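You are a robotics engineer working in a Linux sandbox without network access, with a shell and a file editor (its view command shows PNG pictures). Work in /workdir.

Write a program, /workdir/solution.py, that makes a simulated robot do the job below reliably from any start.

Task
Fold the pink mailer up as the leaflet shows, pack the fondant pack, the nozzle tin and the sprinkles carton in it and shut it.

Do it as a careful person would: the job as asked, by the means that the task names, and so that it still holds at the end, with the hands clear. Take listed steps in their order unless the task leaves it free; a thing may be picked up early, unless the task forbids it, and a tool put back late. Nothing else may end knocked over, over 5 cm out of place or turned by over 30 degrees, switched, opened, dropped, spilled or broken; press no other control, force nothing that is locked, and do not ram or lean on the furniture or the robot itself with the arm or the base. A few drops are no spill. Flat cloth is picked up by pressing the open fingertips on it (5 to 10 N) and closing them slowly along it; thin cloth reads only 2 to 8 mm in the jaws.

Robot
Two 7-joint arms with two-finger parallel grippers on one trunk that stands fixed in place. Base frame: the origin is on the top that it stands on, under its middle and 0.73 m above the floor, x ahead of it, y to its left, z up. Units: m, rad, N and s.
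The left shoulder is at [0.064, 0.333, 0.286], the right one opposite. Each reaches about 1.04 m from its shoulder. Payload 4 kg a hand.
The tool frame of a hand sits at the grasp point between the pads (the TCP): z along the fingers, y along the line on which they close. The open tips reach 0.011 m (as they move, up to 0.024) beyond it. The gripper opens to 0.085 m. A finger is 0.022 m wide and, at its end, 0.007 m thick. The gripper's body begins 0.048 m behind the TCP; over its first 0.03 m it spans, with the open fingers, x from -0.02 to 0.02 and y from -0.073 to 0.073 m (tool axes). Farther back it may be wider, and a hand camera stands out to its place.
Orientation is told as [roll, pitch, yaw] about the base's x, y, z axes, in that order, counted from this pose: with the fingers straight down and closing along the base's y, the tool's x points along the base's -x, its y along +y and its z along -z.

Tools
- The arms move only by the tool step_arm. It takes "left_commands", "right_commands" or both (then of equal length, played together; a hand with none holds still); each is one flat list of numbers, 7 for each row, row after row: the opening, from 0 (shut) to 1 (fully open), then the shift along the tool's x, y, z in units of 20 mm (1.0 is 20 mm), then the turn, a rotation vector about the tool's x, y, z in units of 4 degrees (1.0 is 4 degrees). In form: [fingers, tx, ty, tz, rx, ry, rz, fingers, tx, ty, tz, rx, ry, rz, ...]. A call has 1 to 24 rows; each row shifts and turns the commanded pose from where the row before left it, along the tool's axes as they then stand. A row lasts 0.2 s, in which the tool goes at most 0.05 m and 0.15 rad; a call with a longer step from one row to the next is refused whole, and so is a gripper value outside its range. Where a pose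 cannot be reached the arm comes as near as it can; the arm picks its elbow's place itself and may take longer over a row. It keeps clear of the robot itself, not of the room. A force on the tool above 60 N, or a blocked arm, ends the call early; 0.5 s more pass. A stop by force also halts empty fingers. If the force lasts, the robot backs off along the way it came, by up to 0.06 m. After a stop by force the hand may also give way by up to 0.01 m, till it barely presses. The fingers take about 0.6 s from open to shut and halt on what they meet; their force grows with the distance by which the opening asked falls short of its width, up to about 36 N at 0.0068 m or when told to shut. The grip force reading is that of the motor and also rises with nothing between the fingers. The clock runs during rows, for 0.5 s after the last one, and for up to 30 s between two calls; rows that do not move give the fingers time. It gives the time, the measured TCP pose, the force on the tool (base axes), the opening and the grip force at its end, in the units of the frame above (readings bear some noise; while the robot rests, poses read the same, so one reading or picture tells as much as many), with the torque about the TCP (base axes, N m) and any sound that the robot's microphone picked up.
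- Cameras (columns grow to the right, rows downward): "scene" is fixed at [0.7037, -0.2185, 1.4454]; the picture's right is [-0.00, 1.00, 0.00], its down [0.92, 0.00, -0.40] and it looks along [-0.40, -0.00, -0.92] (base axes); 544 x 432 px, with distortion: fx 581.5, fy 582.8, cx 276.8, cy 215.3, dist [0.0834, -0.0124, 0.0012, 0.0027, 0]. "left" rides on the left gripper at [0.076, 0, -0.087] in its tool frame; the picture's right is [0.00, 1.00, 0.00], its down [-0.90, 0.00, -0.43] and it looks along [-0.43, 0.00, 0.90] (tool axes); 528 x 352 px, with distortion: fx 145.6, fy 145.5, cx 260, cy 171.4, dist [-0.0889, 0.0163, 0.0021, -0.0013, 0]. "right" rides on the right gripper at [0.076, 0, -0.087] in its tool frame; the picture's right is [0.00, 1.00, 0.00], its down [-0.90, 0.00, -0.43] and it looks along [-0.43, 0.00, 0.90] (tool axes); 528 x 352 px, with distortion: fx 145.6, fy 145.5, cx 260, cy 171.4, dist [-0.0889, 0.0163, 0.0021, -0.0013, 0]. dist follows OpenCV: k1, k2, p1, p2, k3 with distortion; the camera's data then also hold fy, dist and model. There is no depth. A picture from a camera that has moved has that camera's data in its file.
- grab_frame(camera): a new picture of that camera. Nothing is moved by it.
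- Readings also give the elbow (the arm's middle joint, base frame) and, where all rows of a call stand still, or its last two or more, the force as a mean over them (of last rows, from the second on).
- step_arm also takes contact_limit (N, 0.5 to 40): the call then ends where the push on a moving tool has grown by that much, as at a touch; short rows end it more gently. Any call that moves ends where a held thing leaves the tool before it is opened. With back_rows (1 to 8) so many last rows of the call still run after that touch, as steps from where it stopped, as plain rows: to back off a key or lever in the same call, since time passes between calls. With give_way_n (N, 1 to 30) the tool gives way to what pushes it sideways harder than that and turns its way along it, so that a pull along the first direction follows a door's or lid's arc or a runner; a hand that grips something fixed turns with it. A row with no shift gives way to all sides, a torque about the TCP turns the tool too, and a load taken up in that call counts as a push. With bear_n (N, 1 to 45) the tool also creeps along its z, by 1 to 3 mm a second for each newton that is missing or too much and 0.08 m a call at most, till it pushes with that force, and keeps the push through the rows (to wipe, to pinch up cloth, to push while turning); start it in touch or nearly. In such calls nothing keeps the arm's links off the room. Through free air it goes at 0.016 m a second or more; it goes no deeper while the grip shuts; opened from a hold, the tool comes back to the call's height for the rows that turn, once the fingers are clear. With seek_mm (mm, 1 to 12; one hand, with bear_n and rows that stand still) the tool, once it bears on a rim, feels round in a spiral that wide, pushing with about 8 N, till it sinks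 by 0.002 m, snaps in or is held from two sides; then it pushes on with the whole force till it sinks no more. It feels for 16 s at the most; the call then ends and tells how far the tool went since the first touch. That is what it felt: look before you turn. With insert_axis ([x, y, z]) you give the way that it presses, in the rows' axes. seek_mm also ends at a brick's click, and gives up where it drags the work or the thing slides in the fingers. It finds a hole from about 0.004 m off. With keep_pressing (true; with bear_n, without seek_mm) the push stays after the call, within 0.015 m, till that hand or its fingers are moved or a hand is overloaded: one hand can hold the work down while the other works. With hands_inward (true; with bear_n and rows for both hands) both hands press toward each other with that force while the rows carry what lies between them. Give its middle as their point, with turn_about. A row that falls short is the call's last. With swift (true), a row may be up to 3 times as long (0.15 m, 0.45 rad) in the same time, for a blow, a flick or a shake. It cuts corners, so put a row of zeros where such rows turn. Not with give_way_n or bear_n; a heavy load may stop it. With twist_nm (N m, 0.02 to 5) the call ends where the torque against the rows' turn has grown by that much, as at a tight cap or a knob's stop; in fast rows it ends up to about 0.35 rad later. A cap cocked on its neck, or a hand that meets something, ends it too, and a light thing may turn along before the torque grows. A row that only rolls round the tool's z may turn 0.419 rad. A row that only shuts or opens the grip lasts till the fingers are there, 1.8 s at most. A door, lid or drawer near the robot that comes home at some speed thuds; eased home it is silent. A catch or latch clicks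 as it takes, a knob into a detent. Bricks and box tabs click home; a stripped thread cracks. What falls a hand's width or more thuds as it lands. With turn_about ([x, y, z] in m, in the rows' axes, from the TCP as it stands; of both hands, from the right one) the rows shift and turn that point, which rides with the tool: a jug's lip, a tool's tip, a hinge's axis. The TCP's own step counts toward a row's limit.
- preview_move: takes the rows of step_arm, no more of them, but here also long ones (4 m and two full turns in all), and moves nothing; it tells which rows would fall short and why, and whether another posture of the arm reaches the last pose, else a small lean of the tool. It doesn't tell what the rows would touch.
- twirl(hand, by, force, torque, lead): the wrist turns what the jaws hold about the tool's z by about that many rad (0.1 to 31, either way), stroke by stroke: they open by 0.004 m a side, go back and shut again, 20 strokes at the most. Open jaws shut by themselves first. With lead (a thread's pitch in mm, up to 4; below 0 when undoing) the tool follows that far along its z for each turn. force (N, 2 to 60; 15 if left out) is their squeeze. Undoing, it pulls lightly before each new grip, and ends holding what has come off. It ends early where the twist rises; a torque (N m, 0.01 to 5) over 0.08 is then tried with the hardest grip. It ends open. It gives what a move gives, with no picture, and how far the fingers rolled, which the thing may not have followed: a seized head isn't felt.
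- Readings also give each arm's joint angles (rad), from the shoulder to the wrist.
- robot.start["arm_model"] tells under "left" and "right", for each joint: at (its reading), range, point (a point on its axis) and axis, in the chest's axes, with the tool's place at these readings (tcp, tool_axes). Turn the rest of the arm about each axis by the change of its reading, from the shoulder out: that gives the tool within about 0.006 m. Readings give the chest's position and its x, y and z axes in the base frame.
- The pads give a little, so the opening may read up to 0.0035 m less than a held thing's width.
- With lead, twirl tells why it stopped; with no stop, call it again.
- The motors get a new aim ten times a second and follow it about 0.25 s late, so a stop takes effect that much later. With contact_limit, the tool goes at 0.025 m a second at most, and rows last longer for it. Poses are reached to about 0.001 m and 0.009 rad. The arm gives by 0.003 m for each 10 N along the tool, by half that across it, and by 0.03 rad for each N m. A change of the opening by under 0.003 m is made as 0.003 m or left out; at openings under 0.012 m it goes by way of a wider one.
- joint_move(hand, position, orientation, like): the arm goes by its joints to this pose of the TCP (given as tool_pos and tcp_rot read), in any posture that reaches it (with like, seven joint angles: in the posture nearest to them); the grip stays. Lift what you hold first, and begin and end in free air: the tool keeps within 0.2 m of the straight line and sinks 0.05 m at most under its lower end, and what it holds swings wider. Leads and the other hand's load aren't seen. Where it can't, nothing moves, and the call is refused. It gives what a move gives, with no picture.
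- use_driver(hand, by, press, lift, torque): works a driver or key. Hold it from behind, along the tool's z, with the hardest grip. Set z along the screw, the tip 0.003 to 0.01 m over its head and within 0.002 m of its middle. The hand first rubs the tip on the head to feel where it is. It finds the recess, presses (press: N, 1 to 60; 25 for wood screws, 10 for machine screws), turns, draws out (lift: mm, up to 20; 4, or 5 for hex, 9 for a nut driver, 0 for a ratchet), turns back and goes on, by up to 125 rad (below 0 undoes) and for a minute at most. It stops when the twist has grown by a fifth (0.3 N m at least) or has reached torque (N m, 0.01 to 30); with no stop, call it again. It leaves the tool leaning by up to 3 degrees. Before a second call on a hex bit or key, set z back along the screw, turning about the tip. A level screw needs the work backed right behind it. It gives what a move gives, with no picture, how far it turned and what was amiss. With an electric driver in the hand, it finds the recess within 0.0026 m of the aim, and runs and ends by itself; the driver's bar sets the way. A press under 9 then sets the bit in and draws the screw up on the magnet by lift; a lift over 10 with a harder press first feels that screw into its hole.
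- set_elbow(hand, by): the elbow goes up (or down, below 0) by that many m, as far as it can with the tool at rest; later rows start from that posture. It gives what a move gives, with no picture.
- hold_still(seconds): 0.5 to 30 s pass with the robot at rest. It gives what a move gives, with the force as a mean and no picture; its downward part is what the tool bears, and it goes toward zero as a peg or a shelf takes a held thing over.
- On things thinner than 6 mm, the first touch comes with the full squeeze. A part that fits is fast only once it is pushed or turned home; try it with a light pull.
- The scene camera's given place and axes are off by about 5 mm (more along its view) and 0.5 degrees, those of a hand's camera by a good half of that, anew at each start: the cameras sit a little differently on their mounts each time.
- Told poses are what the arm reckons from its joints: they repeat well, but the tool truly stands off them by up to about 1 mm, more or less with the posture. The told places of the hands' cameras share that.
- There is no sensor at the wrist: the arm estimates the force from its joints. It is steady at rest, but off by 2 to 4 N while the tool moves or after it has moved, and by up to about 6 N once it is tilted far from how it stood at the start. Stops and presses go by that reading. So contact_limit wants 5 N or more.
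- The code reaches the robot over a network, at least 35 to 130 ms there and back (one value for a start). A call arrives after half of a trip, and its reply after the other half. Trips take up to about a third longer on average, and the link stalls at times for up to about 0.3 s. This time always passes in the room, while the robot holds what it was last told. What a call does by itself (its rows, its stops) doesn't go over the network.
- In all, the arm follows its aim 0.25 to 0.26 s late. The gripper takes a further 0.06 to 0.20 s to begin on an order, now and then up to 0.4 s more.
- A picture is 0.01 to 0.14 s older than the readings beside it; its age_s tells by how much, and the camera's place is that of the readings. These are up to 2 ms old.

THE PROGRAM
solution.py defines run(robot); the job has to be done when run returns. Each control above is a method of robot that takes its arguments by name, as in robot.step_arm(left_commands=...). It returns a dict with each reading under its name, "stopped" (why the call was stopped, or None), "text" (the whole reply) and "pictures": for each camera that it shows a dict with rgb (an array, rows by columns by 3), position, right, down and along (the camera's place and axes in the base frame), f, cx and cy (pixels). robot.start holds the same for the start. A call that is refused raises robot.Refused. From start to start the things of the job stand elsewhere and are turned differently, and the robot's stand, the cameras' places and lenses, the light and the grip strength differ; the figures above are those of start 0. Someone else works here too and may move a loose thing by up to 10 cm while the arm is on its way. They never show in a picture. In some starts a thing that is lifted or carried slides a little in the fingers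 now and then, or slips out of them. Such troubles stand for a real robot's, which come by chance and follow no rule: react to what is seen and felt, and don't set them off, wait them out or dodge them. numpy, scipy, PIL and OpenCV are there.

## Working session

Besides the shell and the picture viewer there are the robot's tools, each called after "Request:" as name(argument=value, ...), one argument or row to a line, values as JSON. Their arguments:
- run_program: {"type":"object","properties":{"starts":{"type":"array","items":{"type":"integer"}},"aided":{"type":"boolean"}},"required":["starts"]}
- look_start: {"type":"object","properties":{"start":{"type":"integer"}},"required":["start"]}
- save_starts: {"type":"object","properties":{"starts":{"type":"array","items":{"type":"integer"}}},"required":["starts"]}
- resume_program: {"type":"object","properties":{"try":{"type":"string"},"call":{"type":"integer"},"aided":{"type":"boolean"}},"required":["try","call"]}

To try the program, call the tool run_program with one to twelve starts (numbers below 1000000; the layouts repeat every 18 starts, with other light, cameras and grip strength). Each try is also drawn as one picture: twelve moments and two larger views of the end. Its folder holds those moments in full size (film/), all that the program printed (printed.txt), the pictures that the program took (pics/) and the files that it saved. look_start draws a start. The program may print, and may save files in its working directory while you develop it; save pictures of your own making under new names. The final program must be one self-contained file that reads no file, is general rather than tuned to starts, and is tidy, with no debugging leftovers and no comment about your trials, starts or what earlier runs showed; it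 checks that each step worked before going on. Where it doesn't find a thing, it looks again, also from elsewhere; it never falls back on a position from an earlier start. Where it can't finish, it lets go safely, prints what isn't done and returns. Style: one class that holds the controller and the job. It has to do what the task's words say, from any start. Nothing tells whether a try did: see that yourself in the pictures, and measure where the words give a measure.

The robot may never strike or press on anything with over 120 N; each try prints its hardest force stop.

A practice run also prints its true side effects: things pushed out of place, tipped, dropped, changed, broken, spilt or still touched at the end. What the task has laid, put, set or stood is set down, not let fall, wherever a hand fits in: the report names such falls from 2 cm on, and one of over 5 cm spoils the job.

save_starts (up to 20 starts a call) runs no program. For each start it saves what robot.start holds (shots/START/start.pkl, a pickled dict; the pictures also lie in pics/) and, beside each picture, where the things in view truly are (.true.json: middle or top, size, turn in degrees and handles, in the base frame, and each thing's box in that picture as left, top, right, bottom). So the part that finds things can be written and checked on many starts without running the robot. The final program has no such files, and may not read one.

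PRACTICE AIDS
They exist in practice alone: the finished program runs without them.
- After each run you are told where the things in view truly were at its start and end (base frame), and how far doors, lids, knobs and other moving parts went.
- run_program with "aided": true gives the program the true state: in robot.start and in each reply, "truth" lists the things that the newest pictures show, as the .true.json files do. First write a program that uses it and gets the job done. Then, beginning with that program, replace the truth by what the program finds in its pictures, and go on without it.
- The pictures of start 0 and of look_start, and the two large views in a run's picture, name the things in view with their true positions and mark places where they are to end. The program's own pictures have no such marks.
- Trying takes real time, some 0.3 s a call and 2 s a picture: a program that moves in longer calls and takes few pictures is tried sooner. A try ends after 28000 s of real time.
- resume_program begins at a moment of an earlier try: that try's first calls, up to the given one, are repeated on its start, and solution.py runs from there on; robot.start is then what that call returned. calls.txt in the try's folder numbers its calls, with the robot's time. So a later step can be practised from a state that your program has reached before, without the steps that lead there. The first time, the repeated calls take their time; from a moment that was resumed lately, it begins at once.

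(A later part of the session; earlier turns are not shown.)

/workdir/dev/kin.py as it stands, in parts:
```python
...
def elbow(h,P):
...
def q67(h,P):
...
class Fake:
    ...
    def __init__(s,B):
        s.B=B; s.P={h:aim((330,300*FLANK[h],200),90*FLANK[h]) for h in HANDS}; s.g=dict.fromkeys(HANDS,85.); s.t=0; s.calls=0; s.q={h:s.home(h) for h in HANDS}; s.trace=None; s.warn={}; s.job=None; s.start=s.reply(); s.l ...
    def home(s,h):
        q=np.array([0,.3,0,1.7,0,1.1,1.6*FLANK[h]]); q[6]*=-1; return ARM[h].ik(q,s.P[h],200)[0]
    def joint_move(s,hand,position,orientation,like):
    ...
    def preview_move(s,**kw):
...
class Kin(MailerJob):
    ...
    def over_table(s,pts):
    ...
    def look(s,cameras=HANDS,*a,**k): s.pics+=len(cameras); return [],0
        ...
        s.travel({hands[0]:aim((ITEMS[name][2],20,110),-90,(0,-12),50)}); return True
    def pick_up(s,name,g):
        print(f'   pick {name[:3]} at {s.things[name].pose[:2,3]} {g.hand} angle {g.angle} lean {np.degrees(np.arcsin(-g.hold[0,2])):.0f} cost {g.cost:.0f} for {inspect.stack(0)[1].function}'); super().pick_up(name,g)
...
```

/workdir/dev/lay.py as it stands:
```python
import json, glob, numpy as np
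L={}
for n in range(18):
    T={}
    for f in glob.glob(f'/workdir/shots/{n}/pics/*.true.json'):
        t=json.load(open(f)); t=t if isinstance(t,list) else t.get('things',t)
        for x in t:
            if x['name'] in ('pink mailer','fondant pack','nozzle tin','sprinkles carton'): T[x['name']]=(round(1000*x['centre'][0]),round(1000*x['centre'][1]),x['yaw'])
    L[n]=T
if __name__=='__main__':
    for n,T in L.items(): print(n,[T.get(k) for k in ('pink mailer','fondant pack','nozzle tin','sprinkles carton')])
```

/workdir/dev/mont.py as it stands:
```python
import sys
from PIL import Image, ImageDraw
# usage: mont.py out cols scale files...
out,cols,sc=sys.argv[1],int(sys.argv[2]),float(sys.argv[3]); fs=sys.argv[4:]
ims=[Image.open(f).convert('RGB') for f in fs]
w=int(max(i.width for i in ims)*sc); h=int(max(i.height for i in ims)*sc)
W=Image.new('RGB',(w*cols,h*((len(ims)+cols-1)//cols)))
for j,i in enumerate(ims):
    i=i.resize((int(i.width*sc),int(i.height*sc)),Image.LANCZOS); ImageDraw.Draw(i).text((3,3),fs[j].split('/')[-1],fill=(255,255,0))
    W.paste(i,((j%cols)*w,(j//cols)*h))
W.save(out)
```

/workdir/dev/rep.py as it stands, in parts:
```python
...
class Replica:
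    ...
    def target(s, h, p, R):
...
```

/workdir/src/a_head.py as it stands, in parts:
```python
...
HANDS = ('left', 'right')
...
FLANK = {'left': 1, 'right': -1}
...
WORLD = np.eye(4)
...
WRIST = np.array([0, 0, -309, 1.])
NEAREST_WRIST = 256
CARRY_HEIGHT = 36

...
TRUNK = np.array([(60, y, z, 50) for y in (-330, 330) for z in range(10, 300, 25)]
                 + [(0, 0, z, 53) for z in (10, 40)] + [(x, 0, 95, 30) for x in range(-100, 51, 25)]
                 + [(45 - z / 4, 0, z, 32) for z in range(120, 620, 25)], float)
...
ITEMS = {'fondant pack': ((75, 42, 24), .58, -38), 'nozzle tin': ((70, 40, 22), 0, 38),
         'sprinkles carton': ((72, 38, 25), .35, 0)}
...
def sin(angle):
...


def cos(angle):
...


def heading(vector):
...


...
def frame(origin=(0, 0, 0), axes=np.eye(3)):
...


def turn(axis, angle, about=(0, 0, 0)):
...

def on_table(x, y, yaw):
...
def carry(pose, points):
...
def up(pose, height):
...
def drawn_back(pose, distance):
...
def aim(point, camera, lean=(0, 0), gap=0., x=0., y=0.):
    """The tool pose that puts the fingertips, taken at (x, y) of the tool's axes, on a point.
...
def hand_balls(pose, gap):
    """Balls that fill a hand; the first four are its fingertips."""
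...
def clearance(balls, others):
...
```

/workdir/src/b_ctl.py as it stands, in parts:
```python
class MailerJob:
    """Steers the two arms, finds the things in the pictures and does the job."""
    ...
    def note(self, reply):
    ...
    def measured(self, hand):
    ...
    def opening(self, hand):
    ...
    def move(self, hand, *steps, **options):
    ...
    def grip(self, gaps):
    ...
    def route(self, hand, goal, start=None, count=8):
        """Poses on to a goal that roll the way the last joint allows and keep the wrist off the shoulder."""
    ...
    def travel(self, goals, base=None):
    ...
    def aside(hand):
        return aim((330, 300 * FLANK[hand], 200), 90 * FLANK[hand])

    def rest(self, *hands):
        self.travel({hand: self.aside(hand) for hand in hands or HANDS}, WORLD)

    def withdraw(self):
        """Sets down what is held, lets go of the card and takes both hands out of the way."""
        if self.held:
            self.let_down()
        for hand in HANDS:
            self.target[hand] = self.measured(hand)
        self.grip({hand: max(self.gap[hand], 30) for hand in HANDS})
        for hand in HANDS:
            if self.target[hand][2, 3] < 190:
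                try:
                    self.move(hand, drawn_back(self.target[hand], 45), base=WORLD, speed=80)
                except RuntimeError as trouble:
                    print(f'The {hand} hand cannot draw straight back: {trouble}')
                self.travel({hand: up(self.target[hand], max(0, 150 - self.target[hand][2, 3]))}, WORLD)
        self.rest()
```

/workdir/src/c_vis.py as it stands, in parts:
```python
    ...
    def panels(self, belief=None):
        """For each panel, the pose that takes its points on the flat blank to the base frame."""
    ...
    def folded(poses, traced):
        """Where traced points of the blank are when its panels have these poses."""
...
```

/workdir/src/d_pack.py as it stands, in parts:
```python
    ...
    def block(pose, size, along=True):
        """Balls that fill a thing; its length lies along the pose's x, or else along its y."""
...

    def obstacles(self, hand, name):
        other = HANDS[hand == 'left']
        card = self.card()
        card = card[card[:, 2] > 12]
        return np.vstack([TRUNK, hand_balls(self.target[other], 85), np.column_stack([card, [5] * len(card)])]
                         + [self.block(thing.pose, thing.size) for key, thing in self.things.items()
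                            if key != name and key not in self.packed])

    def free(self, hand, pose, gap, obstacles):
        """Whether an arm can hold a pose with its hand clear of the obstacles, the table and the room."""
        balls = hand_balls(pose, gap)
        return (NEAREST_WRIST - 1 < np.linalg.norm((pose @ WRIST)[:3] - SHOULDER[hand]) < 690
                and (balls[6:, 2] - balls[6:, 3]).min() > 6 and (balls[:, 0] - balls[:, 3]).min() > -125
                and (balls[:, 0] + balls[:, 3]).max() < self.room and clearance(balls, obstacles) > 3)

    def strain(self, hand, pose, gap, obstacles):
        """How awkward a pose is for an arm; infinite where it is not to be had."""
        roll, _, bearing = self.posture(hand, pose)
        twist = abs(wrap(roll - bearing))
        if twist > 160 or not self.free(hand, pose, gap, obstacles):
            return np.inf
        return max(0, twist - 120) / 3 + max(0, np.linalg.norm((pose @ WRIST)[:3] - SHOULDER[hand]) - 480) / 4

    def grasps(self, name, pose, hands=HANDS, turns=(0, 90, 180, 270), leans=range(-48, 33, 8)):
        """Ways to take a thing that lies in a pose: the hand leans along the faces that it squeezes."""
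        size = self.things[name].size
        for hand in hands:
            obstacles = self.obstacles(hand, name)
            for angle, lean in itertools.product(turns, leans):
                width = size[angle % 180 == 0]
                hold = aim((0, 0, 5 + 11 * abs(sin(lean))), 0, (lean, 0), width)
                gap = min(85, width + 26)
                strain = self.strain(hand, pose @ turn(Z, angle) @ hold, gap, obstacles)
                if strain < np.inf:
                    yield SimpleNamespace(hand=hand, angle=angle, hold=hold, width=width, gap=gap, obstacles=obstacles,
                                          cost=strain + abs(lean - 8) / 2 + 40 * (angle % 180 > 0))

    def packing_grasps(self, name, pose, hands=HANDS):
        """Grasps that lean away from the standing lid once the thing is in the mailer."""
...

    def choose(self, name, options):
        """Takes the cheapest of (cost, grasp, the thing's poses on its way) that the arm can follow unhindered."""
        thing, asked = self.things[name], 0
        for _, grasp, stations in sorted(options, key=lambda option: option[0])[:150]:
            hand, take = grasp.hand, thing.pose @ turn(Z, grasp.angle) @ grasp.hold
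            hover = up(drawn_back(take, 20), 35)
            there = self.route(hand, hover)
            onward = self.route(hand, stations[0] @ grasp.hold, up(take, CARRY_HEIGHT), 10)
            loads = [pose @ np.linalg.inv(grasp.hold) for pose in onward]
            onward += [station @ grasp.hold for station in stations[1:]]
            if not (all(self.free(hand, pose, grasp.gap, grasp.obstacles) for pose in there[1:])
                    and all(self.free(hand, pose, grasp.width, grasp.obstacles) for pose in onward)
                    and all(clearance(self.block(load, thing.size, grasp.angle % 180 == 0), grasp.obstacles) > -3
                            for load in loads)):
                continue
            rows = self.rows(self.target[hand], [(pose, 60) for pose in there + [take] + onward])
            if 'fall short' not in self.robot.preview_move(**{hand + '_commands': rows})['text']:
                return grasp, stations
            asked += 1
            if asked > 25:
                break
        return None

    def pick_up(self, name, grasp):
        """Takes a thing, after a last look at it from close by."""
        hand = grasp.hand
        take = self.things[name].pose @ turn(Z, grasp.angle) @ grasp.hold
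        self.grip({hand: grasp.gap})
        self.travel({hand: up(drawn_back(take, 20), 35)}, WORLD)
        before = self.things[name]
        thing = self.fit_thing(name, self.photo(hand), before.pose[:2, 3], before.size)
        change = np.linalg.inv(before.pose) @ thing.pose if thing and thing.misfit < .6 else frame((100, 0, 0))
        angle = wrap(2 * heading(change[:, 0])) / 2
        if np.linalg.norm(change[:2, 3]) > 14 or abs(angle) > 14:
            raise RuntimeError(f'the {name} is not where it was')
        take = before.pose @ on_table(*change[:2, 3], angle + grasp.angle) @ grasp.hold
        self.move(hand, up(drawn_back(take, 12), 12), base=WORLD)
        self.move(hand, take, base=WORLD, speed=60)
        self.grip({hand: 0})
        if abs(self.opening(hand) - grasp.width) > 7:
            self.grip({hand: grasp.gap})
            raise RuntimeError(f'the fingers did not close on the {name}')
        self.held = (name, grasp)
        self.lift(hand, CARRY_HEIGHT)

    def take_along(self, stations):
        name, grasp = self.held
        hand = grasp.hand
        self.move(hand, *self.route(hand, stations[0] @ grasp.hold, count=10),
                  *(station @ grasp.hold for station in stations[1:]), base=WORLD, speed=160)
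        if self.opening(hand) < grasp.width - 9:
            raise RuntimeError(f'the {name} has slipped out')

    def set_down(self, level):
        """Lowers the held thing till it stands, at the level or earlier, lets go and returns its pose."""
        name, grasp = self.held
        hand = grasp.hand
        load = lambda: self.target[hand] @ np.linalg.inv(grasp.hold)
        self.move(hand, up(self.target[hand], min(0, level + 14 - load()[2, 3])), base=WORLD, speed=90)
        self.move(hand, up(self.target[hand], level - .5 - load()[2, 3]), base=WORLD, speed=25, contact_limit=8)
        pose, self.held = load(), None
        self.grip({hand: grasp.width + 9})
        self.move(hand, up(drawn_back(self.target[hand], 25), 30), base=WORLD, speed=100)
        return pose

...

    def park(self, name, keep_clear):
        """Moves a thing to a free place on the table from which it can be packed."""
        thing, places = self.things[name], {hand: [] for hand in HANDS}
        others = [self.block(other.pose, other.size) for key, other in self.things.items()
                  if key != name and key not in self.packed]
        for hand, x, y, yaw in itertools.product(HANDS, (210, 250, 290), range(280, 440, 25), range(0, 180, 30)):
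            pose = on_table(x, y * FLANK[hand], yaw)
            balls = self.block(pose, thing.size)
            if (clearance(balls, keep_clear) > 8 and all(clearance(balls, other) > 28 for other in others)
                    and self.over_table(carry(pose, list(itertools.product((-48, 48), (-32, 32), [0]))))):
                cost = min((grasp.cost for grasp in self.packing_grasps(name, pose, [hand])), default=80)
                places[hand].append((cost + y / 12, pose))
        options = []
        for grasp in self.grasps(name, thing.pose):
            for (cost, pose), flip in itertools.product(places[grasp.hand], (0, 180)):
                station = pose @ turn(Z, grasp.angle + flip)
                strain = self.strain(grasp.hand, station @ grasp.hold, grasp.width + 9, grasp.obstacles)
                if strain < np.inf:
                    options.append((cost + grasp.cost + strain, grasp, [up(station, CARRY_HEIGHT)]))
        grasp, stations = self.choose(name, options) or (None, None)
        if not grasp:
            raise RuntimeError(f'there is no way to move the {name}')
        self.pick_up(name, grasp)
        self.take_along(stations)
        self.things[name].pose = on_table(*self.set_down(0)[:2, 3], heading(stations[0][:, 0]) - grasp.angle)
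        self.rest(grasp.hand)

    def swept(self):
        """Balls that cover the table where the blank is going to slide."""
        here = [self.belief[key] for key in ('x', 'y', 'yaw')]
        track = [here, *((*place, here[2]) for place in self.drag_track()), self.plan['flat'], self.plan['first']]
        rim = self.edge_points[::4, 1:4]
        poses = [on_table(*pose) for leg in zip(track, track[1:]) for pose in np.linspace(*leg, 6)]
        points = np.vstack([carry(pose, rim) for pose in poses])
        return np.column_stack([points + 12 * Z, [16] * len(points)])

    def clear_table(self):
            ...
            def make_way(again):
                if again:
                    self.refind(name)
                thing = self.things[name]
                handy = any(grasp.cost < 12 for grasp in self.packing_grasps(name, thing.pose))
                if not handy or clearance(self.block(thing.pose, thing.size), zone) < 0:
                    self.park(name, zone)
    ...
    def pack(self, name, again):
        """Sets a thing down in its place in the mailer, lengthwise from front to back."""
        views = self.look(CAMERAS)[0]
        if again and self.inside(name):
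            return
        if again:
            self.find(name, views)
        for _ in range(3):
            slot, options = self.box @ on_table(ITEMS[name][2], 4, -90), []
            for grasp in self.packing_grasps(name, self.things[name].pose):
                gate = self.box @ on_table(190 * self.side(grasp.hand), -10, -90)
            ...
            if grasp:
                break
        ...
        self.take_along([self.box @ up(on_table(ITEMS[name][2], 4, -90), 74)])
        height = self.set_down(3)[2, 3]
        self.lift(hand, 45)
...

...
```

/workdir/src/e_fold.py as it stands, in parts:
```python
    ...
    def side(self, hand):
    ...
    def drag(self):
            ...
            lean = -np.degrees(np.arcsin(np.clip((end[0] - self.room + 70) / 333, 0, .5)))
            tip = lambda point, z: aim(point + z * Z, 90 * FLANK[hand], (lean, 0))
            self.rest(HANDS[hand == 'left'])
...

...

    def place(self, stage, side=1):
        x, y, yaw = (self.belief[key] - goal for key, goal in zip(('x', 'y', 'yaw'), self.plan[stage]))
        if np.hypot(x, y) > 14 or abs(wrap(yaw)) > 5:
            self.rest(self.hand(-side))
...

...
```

```bash
cd /workdir; cat > dev/sub.py <<'E'
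def sub(f,a,b):
    f='/workdir/'+f; s=open(f).read(); assert s.count(a)==1,(f,s.count(a),a); open(f,'w').write(s.replace(a,b))
def cut(f,a,b,new):
    f='/workdir/'+f; s=open(f).read(); i=s.index(a); j=s.index(b,i+1) if b else len(s); open(f,'w').write(s[:i]+new+s[j:])
E
cd dev; python3 - <<'E'
from sub import *
sub('dev/kin.py',"q=np.array([0,.3,0,1.7,0,1.1,1.6*FLANK[h]]); q[6]*=-1;","q=np.array([0,.2,0,2,0,1,-1.6]);")
sub('dev/kin.py',"s.P={h:aim((330,300*FLANK[h],200),90*FLANK[h]) for h in HANDS}","s.P={h:MailerJob.aside(h) for h in HANDS}")
sub('src/b_ctl.py',"aim((330, 300 * FLANK[hand], 200), 90 * FLANK[hand])","aim((385, 320 * FLANK[hand], 170), 90 * FLANK[hand])")
cut('src/b_ctl.py',"    def rest(self, *hands):","    def withdraw",'''    def rest(self, *hands):
        """Takes hands out of the way, and straightens an arm whose elbow has drifted to one side."""
        self.travel({hand: self.aside(hand) for hand in hands or HANDS}, WORLD)
        for hand in hands or HANDS:
            if np.abs(np.subtract(self.last[hand + '_joint angles'], RESTING_JOINTS)).max() > .3:
                self.note(self.robot.joint_move(hand=hand, position=list(self.last[hand + '_tool_pos']), like=RESTING_JOINTS,
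                                                orientation=list(self.last[hand + '_tcp_rot'])))
                self.target[hand] = self.measured(hand)

''')
sub('src/a_head.py',"NEAREST_WRIST = 256\n","RESTING_JOINTS = [.04, .15, 0., 2.03, 0., .96, -1.6]\nNEAREST_WRIST = 256\n")
cut('src/d_pack.py',"    def choose(self, name, options):","    def pick_up",'''    def way(self, grasp, start, goal, size=None):
        """Poses on to a goal, straight or by a detour in front of the trunk, that keep the hand and its load clear."""
        hand, gap = grasp.hand, grasp.width if size else grasp.gap
        behind = start if start is not None and start[0, 3] < goal[0, 3] else goal
        for detour in (0, 140):
            via = frame((detour, 0, 0)) @ behind
            leg = [frame((share * detour, 0, 0)) @ behind for share in (0, .5, 1)] if detour else []
            poses = leg[1:] + self.route(hand, goal, via) if behind is start else self.route(hand, via, start) + leg[1::-1]
            loads = [self.block(pose @ np.linalg.inv(grasp.hold), size, grasp.angle % 180 == 0)
                     for pose in poses] if size else []
            if (all(self.free(hand, pose, gap, grasp.obstacles) for pose in poses)
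                    and all(clearance(load, self.standing()) > 0 for load in loads)):
                return poses
        return None

    def choose(self, name, grasps, destinations):
        """The cheapest grasp that the arm can follow unhindered to one of its destinations, with the ways there.

        A destination is a list of poses that the thing passes.
        """
        thing = self.things[name]
        for grasp in sorted(grasps, key=lambda grasp: grasp.cost)[:24]:
            hand, take = grasp.hand, thing.pose @ turn(Z, grasp.angle) @ grasp.hold
            grasp.there = self.way(grasp, None, up(drawn_back(take, 20), 35))
            if not grasp.there or not self.reaches(hand, grasp.there + [take]):
                continue
            for stations in destinations(grasp)[:8]:
                first, *rest = (station @ grasp.hold for station in stations)
                grasp.onward = self.way(grasp, up(take, CARRY_HEIGHT), first, thing.size)
                if (grasp.onward and all(self.free(hand, pose, grasp.width, grasp.obstacles) for pose in rest)
                        and self.reaches(hand, grasp.there[1::2] + [take] + grasp.onward + rest)):
                    return grasp
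        return None

    def reaches(self, hand, poses):
        rows = self.rows(self.target[hand], [(pose, 60) for pose in poses])
        try:
            return 'fall short' not in self.robot.preview_move(**{hand + '_commands': rows})['text']
        except self.robot.Refused:
            return False

''')
cut('src/d_pack.py',"    def obstacles(self, hand, name):","    def free",'''    def standing(self):
        """Balls that fill the trunk and the raised panels of the mailer."""
        card = self.card()
        card = card[card[:, 2] > 12]
        return np.vstack([TRUNK, np.column_stack([card, [5] * len(card)])])

    def others(self, name):
        """Balls that fill the other things on the table."""
        return np.vstack([np.zeros((0, 4))] + [self.block(thing.pose, thing.size) for key, thing in self.things.items()
                                               if key != name and key not in self.packed])

''')
sub('src/d_pack.py',"obstacles = self.obstacles(hand, name)","obstacles = np.vstack([self.standing(), self.others(name), hand_balls(self.target[HANDS[hand == 'left']], 85)])")
sub('src/d_pack.py',"""                    yield SimpleNamespace(hand=hand, angle=angle, hold=hold, width=width, gap=gap, obstacles=obstacles,
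                                          cost=strain + abs(lean - 8) / 2 + 40 * (angle % 180 > 0))""","""                    cost = strain + abs(lean - 8) / 2 + 30 * (angle % 180 > 0) + 25 * (FLANK[hand] * pose[1, 3] < -40)
                    yield SimpleNamespace(hand=hand, angle=angle, hold=hold, width=width, gap=gap, obstacles=obstacles,
                                          cost=cost)""")
sub('src/d_pack.py',"self.travel({hand: up(drawn_back(take, 20), 35)}, WORLD)\n        before","self.move(hand, *grasp.there, base=WORLD, speed=240, spin=42)\n        before")
sub('src/d_pack.py',"        take = self.things[name].pose @ turn(Z, grasp.angle) @ grasp.hold\n        self.grip({hand: grasp.gap})","        self.grip({hand: grasp.gap})")
cut('src/d_pack.py',"    def take_along(self, stations):","    def set_down",'''    def take_along(self, poses):
        name, grasp = self.held
        self.move(grasp.hand, *poses, base=WORLD, speed=160)
        if self.opening(grasp.hand) < grasp.width - 9:
            raise RuntimeError(f'the {name} has slipped out')

''')
cut('src/d_pack.py',"    def park(self, name, keep_clear):","    def swept",'''    def park(self, name, keep_clear):
        """Moves a thing to a free place on the table from which it can be packed."""
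        thing, others, places = self.things[name], self.others(name), {hand: [] for hand in HANDS}
        for hand, x, y, yaw in itertools.product(HANDS, (220, 255, 290), range(280, 440, 25), range(0, 180, 30)):
            pose = on_table(x, y * FLANK[hand], yaw)
            balls = self.block(pose, thing.size)
            if (clearance(balls, keep_clear) > 8 and clearance(balls, others) > 28
                    and self.over_table(carry(pose, list(itertools.product((-48, 48), (-32, 32), [0]))))):
                cost = min((grasp.cost for grasp in self.packing_grasps(name, pose, [hand])), default=80)
                places[hand].append((cost + y / 12, pose))

        def destinations(grasp):
            stations = [(cost, pose @ turn(Z, grasp.angle + flip)) for cost, pose in places[grasp.hand] for flip in (0, 180)]
            stations = [(cost + self.strain(grasp.hand, pose @ grasp.hold, grasp.width + 9, grasp.obstacles), pose)
                        for cost, pose in stations]
            return [[up(pose, CARRY_HEIGHT)] for cost, pose in sorted(stations, key=lambda item: item[0]) if cost < np.inf]

        grasp = self.choose(name, self.grasps(name, thing.pose), destinations)
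        if not grasp:
            raise RuntimeError(f'there is no way to move the {name}')
        self.pick_up(name, grasp)
        self.take_along(grasp.onward)
        pose = self.set_down(0)
        thing.pose = on_table(*pose[:2, 3], heading(pose[:, 0]) - grasp.angle)
        self.rest(grasp.hand)

''')
sub('src/d_pack.py',"handy = any(grasp.cost < 12 for","handy = any(grasp.cost < 9 for")
cut('src/d_pack.py',"        for _ in range(3):\n            slot, options","        height = self.set_down(3)",'''        slot = lambda: self.box @ up(on_table(ITEMS[name][2], 4, -90), 74)
        gate = lambda hand, height: self.box @ up(on_table(190 * self.side(hand), -10, -90), height)
        for _ in range(3):
            grasp = self.choose(name, self.packing_grasps(name, self.things[name].pose),
                                lambda grasp: [[gate(grasp.hand, CARRY_HEIGHT), gate(grasp.hand, 74), slot()]])
            if grasp:
                break
            self.park(name, np.column_stack([self.card() * (1, 1, 0), [70] * len(self.face_points)]))
        else:
            raise RuntimeError(f'there is no way to pack the {name}')
        hand = grasp.hand
        self.pick_up(name, grasp)
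        self.take_along(grasp.onward)
        self.look()
        self.take_along([gate(hand, 74) @ grasp.hold, slot() @ grasp.hold])
''')
E
python3 - <<'E'
from kin import *
r=Fake(0); print({h:q.round(2).tolist() for h,q in r.q.items()})
E
(python3 kin.py 0 1 2 3 4  7 8 > /tmp/k1 2>&1 &  python3 kin.py 11 12 13 14 15 16 17 > /tmp/k2 2>&1; wait); cat /tmp/k1 /tmp/k2 | grep -v "fold_back_ear<crease_side hands\|is folded"
```

```text
{'left': [0.02, 0.19, -0.01, 2.05, 0.0, 0.9, -1.6], 'right': [0.01, 0.19, -0.01, 2.05, 0.0, 0.9, -1.6]}
   pick noz at [305. 212.] left angle 0 lean 8 cost 0 for park
   pick spr at [  6. 182.] right angle 0 lean 8 cost 31 for park
   pick fon at [ 109. -622.] right angle 0 lean 8 cost 0 for pack
   pick noz at [290. 280.] left angle 0 lean 8 cost 0 for pack
   pick spr at [ 290. -330.] right angle 0 lean 8 cost 0 for pack
0 sim 508s calls 257 pics 81 cpu 11
      drag<fold_front q7 left 175
   pick spr at [215. 180.] left angle 180 lean 8 cost 0 for park
   pick fon at [ 189. -457.] right angle 0 lean 16 cost 4 for pack
   pick noz at [237. 309.] left angle 180 lean 16 cost 4 for pack
   pick spr at [290. 380.] left angle 180 lean 8 cost 0 for pack
1 sim 474s calls 243 pics 80 cpu 8
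      drag<fold_front q7 left 175
      fold_front q7 left 175
      take_front<place q7 left 175
      pinch<take_front q7 left 175
      slide<place q7 left 173
      bear_down<crease_side q7 left 172
      crease_side q7 left 171
      let_go<place q7 left 173
      raise_back<first_end q7 left 171
      first_end q3 left 72
      take_front<second_end q3 left 72
   pick noz at [321. 142.] left angle 0 lean 8 cost 0 for park
   pick spr at [111. 137.] left angle 180 lean -16 cost 17 for park
   pick fon at [ 224. -478.] right angle 0 lean 16 cost 4 for pack
   pick noz at [290. 280.] left angle 0 lean 8 cost 0 for pack
   pick spr at [290. 380.] left angle 0 lean 8 cost 0 for pack
2 sim 498s calls 256 pics 81 cpu 9
      pick_up<park q7 left 175
      take_along<park q7 left 168
      drag<fold_front q7 left 168
      bear_down<crease_side q7 left 169
      slide<place q7 left 170
      let_go<place q7 left 170
      first_end q3 left 71
      take_front<second_end q3 left 71
   pick noz at [275. 118.] left angle 180 lean 8 cost 0 for park
   pick spr at [ 36. 175.] right angle 180 lean 8 cost 29 for park
   pick fon at [ 156. -602.] right angle 180 lean 8 cost 0 for pack
   pick noz at [290. 280.] left angle 180 lean 8 cost 0 for pack
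   pick spr at [ 290. -380.] right angle 180 lean 8 cost 0 for pack
3 sim 504s calls 257 pics 81 cpu 12
      drag<fold_front q7 left 175
      bear_down<crease_side q7 left 173
      crease_side q7 left 172
      slide<place q7 left 174
      let_go<place q7 left 174
      raise_back<first_end q7 left 172
      first_end q3 left 73
      take_front<second_end q3 left 73
   pick noz at [185. 181.] left angle 0 lean 24 cost 8 for park
   pick fon at [ 220. -449.] right angle 180 lean 24 cost 8 for pack
   pick noz at [290. 280.] left angle 0 lean 8 cost 0 for pack
   pick spr at [206. 336.] left angle 180 lean 24 cost 8 for pack
4 sim 478s calls 244 pics 80 cpu 8
      drag<fold_front q7 left 172
      slide<place q7 left 169
      let_go<place q7 left 169
      first_end q3 left 70
      take_front<second_end q3 left 70
   pick noz at [232. 281.] left angle 0 lean 32 cost 12 for park
   pick spr at [  3. 222.] left angle 180 lean -48 cost 39 for park
   pick fon at [ 239. -417.] right angle 0 lean 16 cost 4 for pack
   pick noz at [290. 280.] left angle 0 lean 8 cost 0 for pack
   pick spr at [290. 380.] left angle 180 lean 8 cost 0 for pack
7 sim 501s calls 252 pics 77 cpu 16
      pick_up<park near left 242
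      take_along<park q7 left 175
      set_down<park q7 left 175
      park<make_way near left 246
      park<make_way q5 left 175
   pick noz at [157. 322.] left angle 0 lean -48 cost 41 for park
   pick spr at [ 91. 226.] left angle 180 lean 32 cost 12 for park
   pick fon at [ 187. -383.] right angle 0 lean 24 cost 8 for pack
   pick noz at [290. 305.] left angle 0 lean 8 cost 0 for pack
   pick spr at [255. 405.] left angle 180 lean 8 cost 0 for pack
8 sim 490s calls 255 pics 81 cpu 15
      pick_up<park q7 left 175
      take_along<park q7 left 173
      set_down<park q7 left 175
      drag<fold_front q7 left 173
   pick noz at [233. 140.] left angle 0 lean 8 cost 0 for park
   pick spr at [ 56. 107.] right angle 180 lean 8 cost 25 for park
   pick fon at [ 279. -536.] right angle 0 lean 8 cost 0 for pack
   pick noz at [290. 280.] left angle 0 lean 8 cost 0 for pack
   pick spr at [ 290. -430.] right angle 180 lean 8 cost 0 for pack
11 sim 505s calls 256 pics 81 cpu 9
   pick noz at [267. 231.] left angle 180 lean 8 cost 0 for park
   pick spr at [112.  65.] left angle 180 lean 0 cost 7 for park
   pick fon at [ 175. -571.] right angle 180 lean 8 cost 0 for pack
   pick noz at [290. 280.] left angle 180 lean 8 cost 0 for pack
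   pick spr at [290. 430.] left angle 180 lean 8 cost 0 for pack
12 sim 504s calls 260 pics 85 cpu 12
      drag<fold_front q7 left 172
   pick noz at [278. 151.] left angle 0 lean 8 cost 0 for park
   pick spr at [ 98. 193.] left angle 180 lean 32 cost 12 for park
   pick fon at [ 231. -525.] right angle 0 lean 8 cost 0 for pack
   pick noz at [290. 280.] left angle 0 lean 8 cost 0 for pack
   pick spr at [290. 355.] left angle 180 lean 8 cost 0 for pack
13 sim 502s calls 257 pics 81 cpu 13
      drag<fold_front q7 left 173
      fold_front hands left 2
      fold_front hands right 2
   pick noz at [212. 267.] left angle 0 lean 32 cost 12 for park
   pick fon at [ 194. -414.] right angle 0 lean 32 cost 12 for park
   pick spr at [ -2. 147.] left angle 0 lean 32 cost 12 for park
   pick fon at [ 290. -330.] right angle 0 lean 8 cost 0 for pack
   pick noz at [290. 280.] left angle 0 lean 8 cost 0 for pack
   pick spr at [290. 355.] left angle 0 lean 8 cost 0 for pack
14 sim 503s calls 262 pics 78 cpu 9
   pick spr at [231. 184.] left angle 180 lean 16 cost 4 for park
   pick noz at [128. 203.] left angle 0 lean 24 cost 8 for park
   pick fon at [ 253. -387.] right angle 180 lean 16 cost 4 for pack
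   pick noz at [290. 355.] left angle 0 lean 8 cost 0 for pack
   pick spr at [290. 280.] left angle 180 lean 8 cost 0 for pack
15 sim 504s calls 261 pics 85 cpu 9
      drag<fold_front q7 left 175
      bear_down<crease_side q7 left 169
      slide<place q7 left 170
      let_go<place q7 left 170
      first_end q3 left 71
      take_front<second_end q3 left 71
   pick spr at [288. 183.] left angle 0 lean 8 cost 0 for park
   pick noz at [ 33. 204.] left angle 0 lean 32 cost 12 for park
   pick fon at [ 231. -495.] right angle 180 lean 16 cost 4 for pack
   pick noz at [290. 355.] left angle 0 lean 8 cost 0 for pack
   pick spr at [290. 280.] left angle 0 lean 8 cost 0 for pack
16 sim 490s calls 255 pics 81 cpu 9
      drag<fold_front q7 left 173
      bear_down<crease_side q7 left 174
      crease_side q7 left 173
      slide<place q7 left 175
      let_go<place q7 left 175
      raise_back<first_end q7 left 172
      first_end q3 left 73
      take_front<second_end q3 left 73
   pick noz at [250. 150.] left angle 0 lean 8 cost 0 for park
   pick spr at [ 89. 131.] left angle 0 lean 24 cost 8 for park
   pick fon at [  82. -568.] right angle 0 lean 8 cost 0 for pack
   pick noz at [290. 280.] left angle 0 lean 8 cost 0 for pack
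   pick spr at [290. 355.] left angle 0 lean 8 cost 0 for pack
17 sim 489s calls 255 pics 81 cpu 8
      drag<fold_front q7 left 173
      bear_down<crease_side q7 left 173
      crease_side q7 left 172
      slide<place q7 left 174
      let_go<place q7 left 174
      raise_back<first_end q7 left 172
      first_end q3 left 73
      take_front<second_end q3 left 73
```

```bash
cd /workdir/dev; python3 - <<'E'
from sub import *
sub('src/a_head.py',"[.04, .15, 0., 2.03, 0., .96, -1.6]","[0., .19, 0., 2.05, 0., .9, -1.6]")
sub('src/d_pack.py',"leans=range(-48, 33, 8)","leans=range(-40, 49, 8)")
sub('src/d_pack.py',"if twist > 160 or","if twist > 152 or")
sub('src/d_pack.py',"max(0, twist - 120) / 3","max(0, twist - 120) / 2")
sub('src/e_fold.py',"aim(point + z * Z, 90 * FLANK[hand], (lean, 0))","aim(point + z * Z, 0, (lean, 0))")
sub('src/e_fold.py',"""    def place(self, stage, side=1):
        x, y, yaw = (self.belief[key] - goal for key, goal in zip(('x', 'y', 'yaw'), self.plan[stage]))
""","""    def place(self, stage):
        x, y, yaw = (self.belief[key] - goal for key, goal in zip(('x', 'y', 'yaw'), self.plan[stage]))
        side = self.side('right' if cos(self.belief['yaw']) * sin(self.belief['yaw']) < 0 else 'left')
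""")
E
(python3 kin.py 1 2 3 7 8 13 16 > /tmp/k1 2>&1 &  python3 kin.py 5 6 9 10 > /tmp/k2 2>&1; wait); cat /tmp/k1 /tmp/k2 | grep -v "fold_back_ear<crease_side hands\|is folded\|for pack"
```

```text
   pick spr at [215. 180.] left angle 180 lean 8 cost 0 for park
1 sim 476s calls 243 pics 80 cpu 10
   pick noz at [321. 142.] left angle 0 lean 8 cost 0 for park
   pick spr at [111. 137.] left angle 180 lean -16 cost 20 for park
2 sim 495s calls 256 pics 81 cpu 16
      pick_up<park q7 left 175
      take_along<park q7 left 168
   pick noz at [275. 118.] left angle 180 lean 8 cost 0 for park
   pick spr at [ 36. 175.] right angle 180 lean 8 cost 32 for park
3 sim 506s calls 257 pics 81 cpu 14
      lower_lid q3 left 72
   pick noz at [232. 281.] left angle 0 lean 32 cost 12 for park
   pick spr at [  3. 222.] left angle 0 lean 48 cost 20 for park
7 sim 480s calls 250 pics 77 cpu 12
   pick noz at [157. 322.] left angle 180 lean 48 cost 20 for park
   pick spr at [ 91. 226.] left angle 180 lean 32 cost 12 for park
8 sim 490s calls 255 pics 81 cpu 14
      fold_inner<crease_side item left 1
   pick noz at [278. 151.] left angle 0 lean 8 cost 0 for park
   pick spr at [ 98. 193.] left angle 180 lean 32 cost 12 for park
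13 sim 500s calls 257 pics 81 cpu 15
      fold_front hands left 2
      fold_front hands right 2
   pick spr at [288. 183.] left angle 0 lean 8 cost 0 for park
   pick noz at [ 33. 204.] left angle 0 lean 32 cost 12 for park
16 sim 493s calls 255 pics 81 cpu 14
   pick spr at [ 282. -186.] right angle 0 lean 8 cost 0 for park
   pick noz at [ 107. -192.] left angle 180 lean -8 cost 35 for park
5 sim 548s calls 271 pics 89 cpu 15
      raise_back<first_end sill left -5
      raise_back<first_end sill right -21
      raise_back<first_end q3 right 85
      pinch<raise_back q3 right 81
      pinch<raise_back sill right -21
      raise_outer<first_end q3 right 95
      raise_outer<first_end sill right -19
      latch<first_end q3 right 95
      latch<first_end sill right -13
      second_end q3 left 75
      take_front<second_end hands right -8
      take_front<second_end arms right -15
      take_front<second_end sill right -46
      raise_outer<second_end q3 left 75
      second_end sill left 0
      pack sill left -3
      pack sill right -3
      lower_lid sill left -30
      lower_lid sill right -30
      lower_lid q3 left 75
      lower_lid q7 right 175
      lower_lid SHORT left 1
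      lower_lid jerk right 56
      leave<lower_lid q3 left 72
      leave<lower_lid SHORT left 2
      leave<lower_lid q7 right 175
      leave<lower_lid q3 right 92
      tuck_in q3 right 92
      reach_in<tuck_in q3 right 100
      tuck_in sill left 0
      pinch<tuck_in q3 right 75
      tuck_in q3 left 76
   pick spr at [ 142. -210.] right angle 0 lean 24 cost 8 for park
   pick noz at [  14. -106.] left angle 0 lean 8 cost 26 for park
   pick fon at [296. 324.] left angle 0 lean 16 cost 4 for park
6 sim 561s calls 279 pics 86 cpu 20
      park<make_way sill right 4
      raise_back<first_end sill left -5
      raise_back<first_end sill right -16
      raise_back<first_end q3 right 84
      pinch<raise_back q3 right 79
      pinch<raise_back sill right -16
      raise_outer<first_end q3 right 94
      raise_outer<first_end sill right -11
      latch<first_end q3 right 93
      latch<first_end sill right -2
      second_end q3 left 73
      take_front<second_end hands right -8
      take_front<second_end arms right -15
      take_front<second_end sill right -46
      raise_outer<second_end q3 left 73
      second_end sill left 0
      pack sill left -3
      pack sill right -3
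      lower_lid sill left -30
      lower_lid sill right -30
      lower_lid q7 right 175
      lower_lid q3 left 70
      lower_lid jerk right 56
      leave<lower_lid SHORT left 2
      leave<lower_lid q3 left 72
      leave<lower_lid q7 right 175
      leave<lower_lid q3 right 92
      tuck_in q3 right 92
      reach_in<tuck_in q3 right 100
      tuck_in sill left 0
      pinch<tuck_in q3 right 75
      tuck_in q3 left 77
   pick spr at [ 372. -106.] right angle 180 lean -16 cost 12 for park
   pick noz at [  9. -92.] left angle 90 lean 8 cost 55 for park
   pick spr at [ 290. -305.] right angle 180 lean 24 cost 8 for park
9 sim 565s calls 284 pics 90 cpu 20
      fold_front q7 right 175
      raise_back<first_end sill left -5
      raise_back<first_end sill right 6
      raise_back<first_end q3 right 76
      pinch<raise_back sill right 9
      pinch<raise_back q3 right 71
      raise_outer<first_end q3 right 84
      latch<first_end q3 right 83
      second_end q3 left 77
      take_front<second_end hands right -8
      take_front<second_end arms right -15
      take_front<second_end sill right -46
      raise_outer<second_end q3 left 77
      second_end sill left 0
      pack sill left -3
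      pack sill right -3
      lower_lid sill left -30
      lower_lid sill right -30
      lower_lid q3 left 77
      lower_lid arms right -76
      lower_lid q3 right 74
      lower_lid SHORT left 1
      lower_lid arms left -42
      leave<lower_lid q3 left 72
      leave<lower_lid arms left -72
      leave<lower_lid SHORT left 2
      leave<lower_lid q3 right 72
      leave<lower_lid SHORT right 2
      reach_in<tuck_in sill right -43
      tuck_in sill left 0
      tuck_in sill right -50
      pinch<tuck_in sill right -46
      tuck_in q7 right 175
      tuck_in q3 left 75
   pick noz at [ 130. -185.] right angle 180 lean 24 cost 8 for park
10 sim 517s calls 253 pics 84 cpu 12
      park<make_way sill right 4
      raise_back<first_end sill left -5
      raise_back<first_end sill right -17
      raise_back<first_end q3 right 85
      pinch<raise_back q3 right 80
      pinch<raise_back sill right -17
      raise_outer<first_end q3 right 94
      raise_outer<first_end sill right -13
      latch<first_end q3 right 94
      latch<first_end sill right -5
      second_end q3 left 72
      take_front<second_end hands right -8
      take_front<second_end arms right -15
      take_front<second_end sill right -46
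      raise_outer<second_end q3 left 72
      second_end sill left 0
      pack sill left -3
      pack sill right -3
      lower_lid sill left -30
      lower_lid sill right -30
      lower_lid q7 left 175
      lower_lid q7 right 175
      lower_lid jerk left 56
      lower_lid jerk right 56
      leave<lower_lid q7 left 175
      leave<lower_lid q3 left 92
      lower_lid q3 left 92
      leave<lower_lid q7 right 175
      leave<lower_lid q3 right 92
      tuck_in q3 right 92
      reach_in<tuck_in q3 right 100
      tuck_in sill left 0
      pinch<tuck_in q3 right 75
```

```bash
cd /workdir/dev
cat > k2.py <<'E'
from kin import *
r=Fake(1); j=Kin(r)
def sill(h,P):
    E,W,d=elbow(h,P); A=np.vstack([[(*p,48) for p in np.linspace(E,W,14)],hand_balls(P,20)]); return (np.hypot(np.maximum(467-A[:,0],0),np.maximum(np.abs(A[:,2]-382)-28,0))-A[:,3]).min()
def poses(k):
    pad=lambda u,z,gap,lean,v=8,fore=-9: aim((k*u,v,z),-90,(k*lean,fore),gap,y=-k*gap/2)
    palm=lambda z,roll: turn(Y,-k*roll,np.array([k*100,0,z+42]))@aim((k*100,30,z),-90,(0,-51))
    return [pad(156,90,85,15),pad(156,34,85,15),aim((k*182,8,10),-90,(k*6,-9)),aim((k*178,8,6),-90,(k*8,-9)),pad(105,38,32,0,15,-25),pad(105,42,32,0,22,-38),pad(105,42,32,0,30,-51),palm(20,9),palm(15,27),palm(45,0),palm(80,0)]
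pts={}
for a in range(0,90,8): 
    j.belief.update(x=0,y=0,yaw=0,back=a); pts[a]=j.folded(j.panels(),j.edge_points[::3])
pts=np.vstack(list(pts.values())); pts=pts[pts[:,1]>100]; res=[]
for x,y,w in itertools.product(range(270,330,10),range(-110,20,10),range(110,150,5)):
    B=on_table(x,y,w); c=(cdist(carry(B,pts),TRUNK[:,:3])-TRUNK[:,3]).min()
    if c<12: continue
    P=[B@p for p in poses(1)]; s=[sill('left',p) for p in P]; d=min(elbow('left',p)[2] for p in P); hold=B@aim((-100,25,27),-90,(0,-9)); 
    res.append((min(c,min(s[:-1])+5,d-240,sill('right',hold)),x,y,w,c,min(s[:-1]),s[-1],d,sill('right',hold)))
for t in sorted(res,reverse=True)[:12]: print(np.array(t))
res=[]
for x,y,w in itertools.product(range(230,300,10),range(20,130,10),range(50,95,5)):
    B=on_table(x,y,w); P=[B@p for p in poses(-1)]; s=[sill('right',p) for p in P]; d=min(elbow('right',p)[2] for p in P); hold=B@aim((55,-56.5,26),0,(12,0))
    res.append((min(min(s),d-240,sill('left',hold),elbow('left',hold)[2]-240),x,y,w,min(s),d,sill('left',hold),elbow('left',hold)[2],q67('left',hold)[1]))
for t in sorted(res,reverse=True)[:8]: print(np.array(t))
E
python3 k2.py; python3 mont.py ../v/m.png 2 1 ../shots/5/pics/000_scene.png ../shots/9/pics/000_scene.png ../shots/6/pics/000_scene.png ../shots/10/pics/000_scene.png
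```

```text
[ 18. 300. -80. 145.  18.  30.  78. 263.  18.]
[ 16. 300. -80. 140.  21.  20.  60. 256.  21.]
[ 15. 300. -90. 135.  15.  13.  42. 261.  25.]
[ 14. 300. -70. 145.  26.  29.  78. 254.  18.]
[ 14. 300. -90. 140.  14.  22.  60. 265.  21.]
[ 13. 290. -80. 140.  15.  27.  68. 253.  31.]
[  12.  310. -100.  135.   15.    7.   34.  274.   15.]
[ 12. 290. -80. 145.  12.  37.  87. 260.  28.]
[ 12. 300. -80. 135.  22.  11.  42. 252.  25.]
[ 11. 310. -70. 140.  35.  12.  50. 251.  11.]
[ 11. 310. -80. 140.  28.  14.  51. 260.  11.]
[ 11. 310. -90. 140.  20.  15.  51. 269.  11.]
[ 30. 260. 120.  50.  36. 270.  32. 363.  53.]
[ 28. 260. 120.  55.  28. 268.  38. 353.  55.]
[ 27. 250. 120.  50.  43. 267.  42. 354.  53.]
[ 26. 230. 120.  70.  28. 266.  89. 296.  56.]
[ 25. 250. 120.  60.  29. 265.  54. 335.  56.]
[ 25. 240. 120.  65.  31. 265.  71. 315.  56.]
[ 25. 250. 120.  55.  35. 265.  48. 344.  55.]
[ 24. 240. 120.  50.  50. 264.  52. 345.  53.]
```

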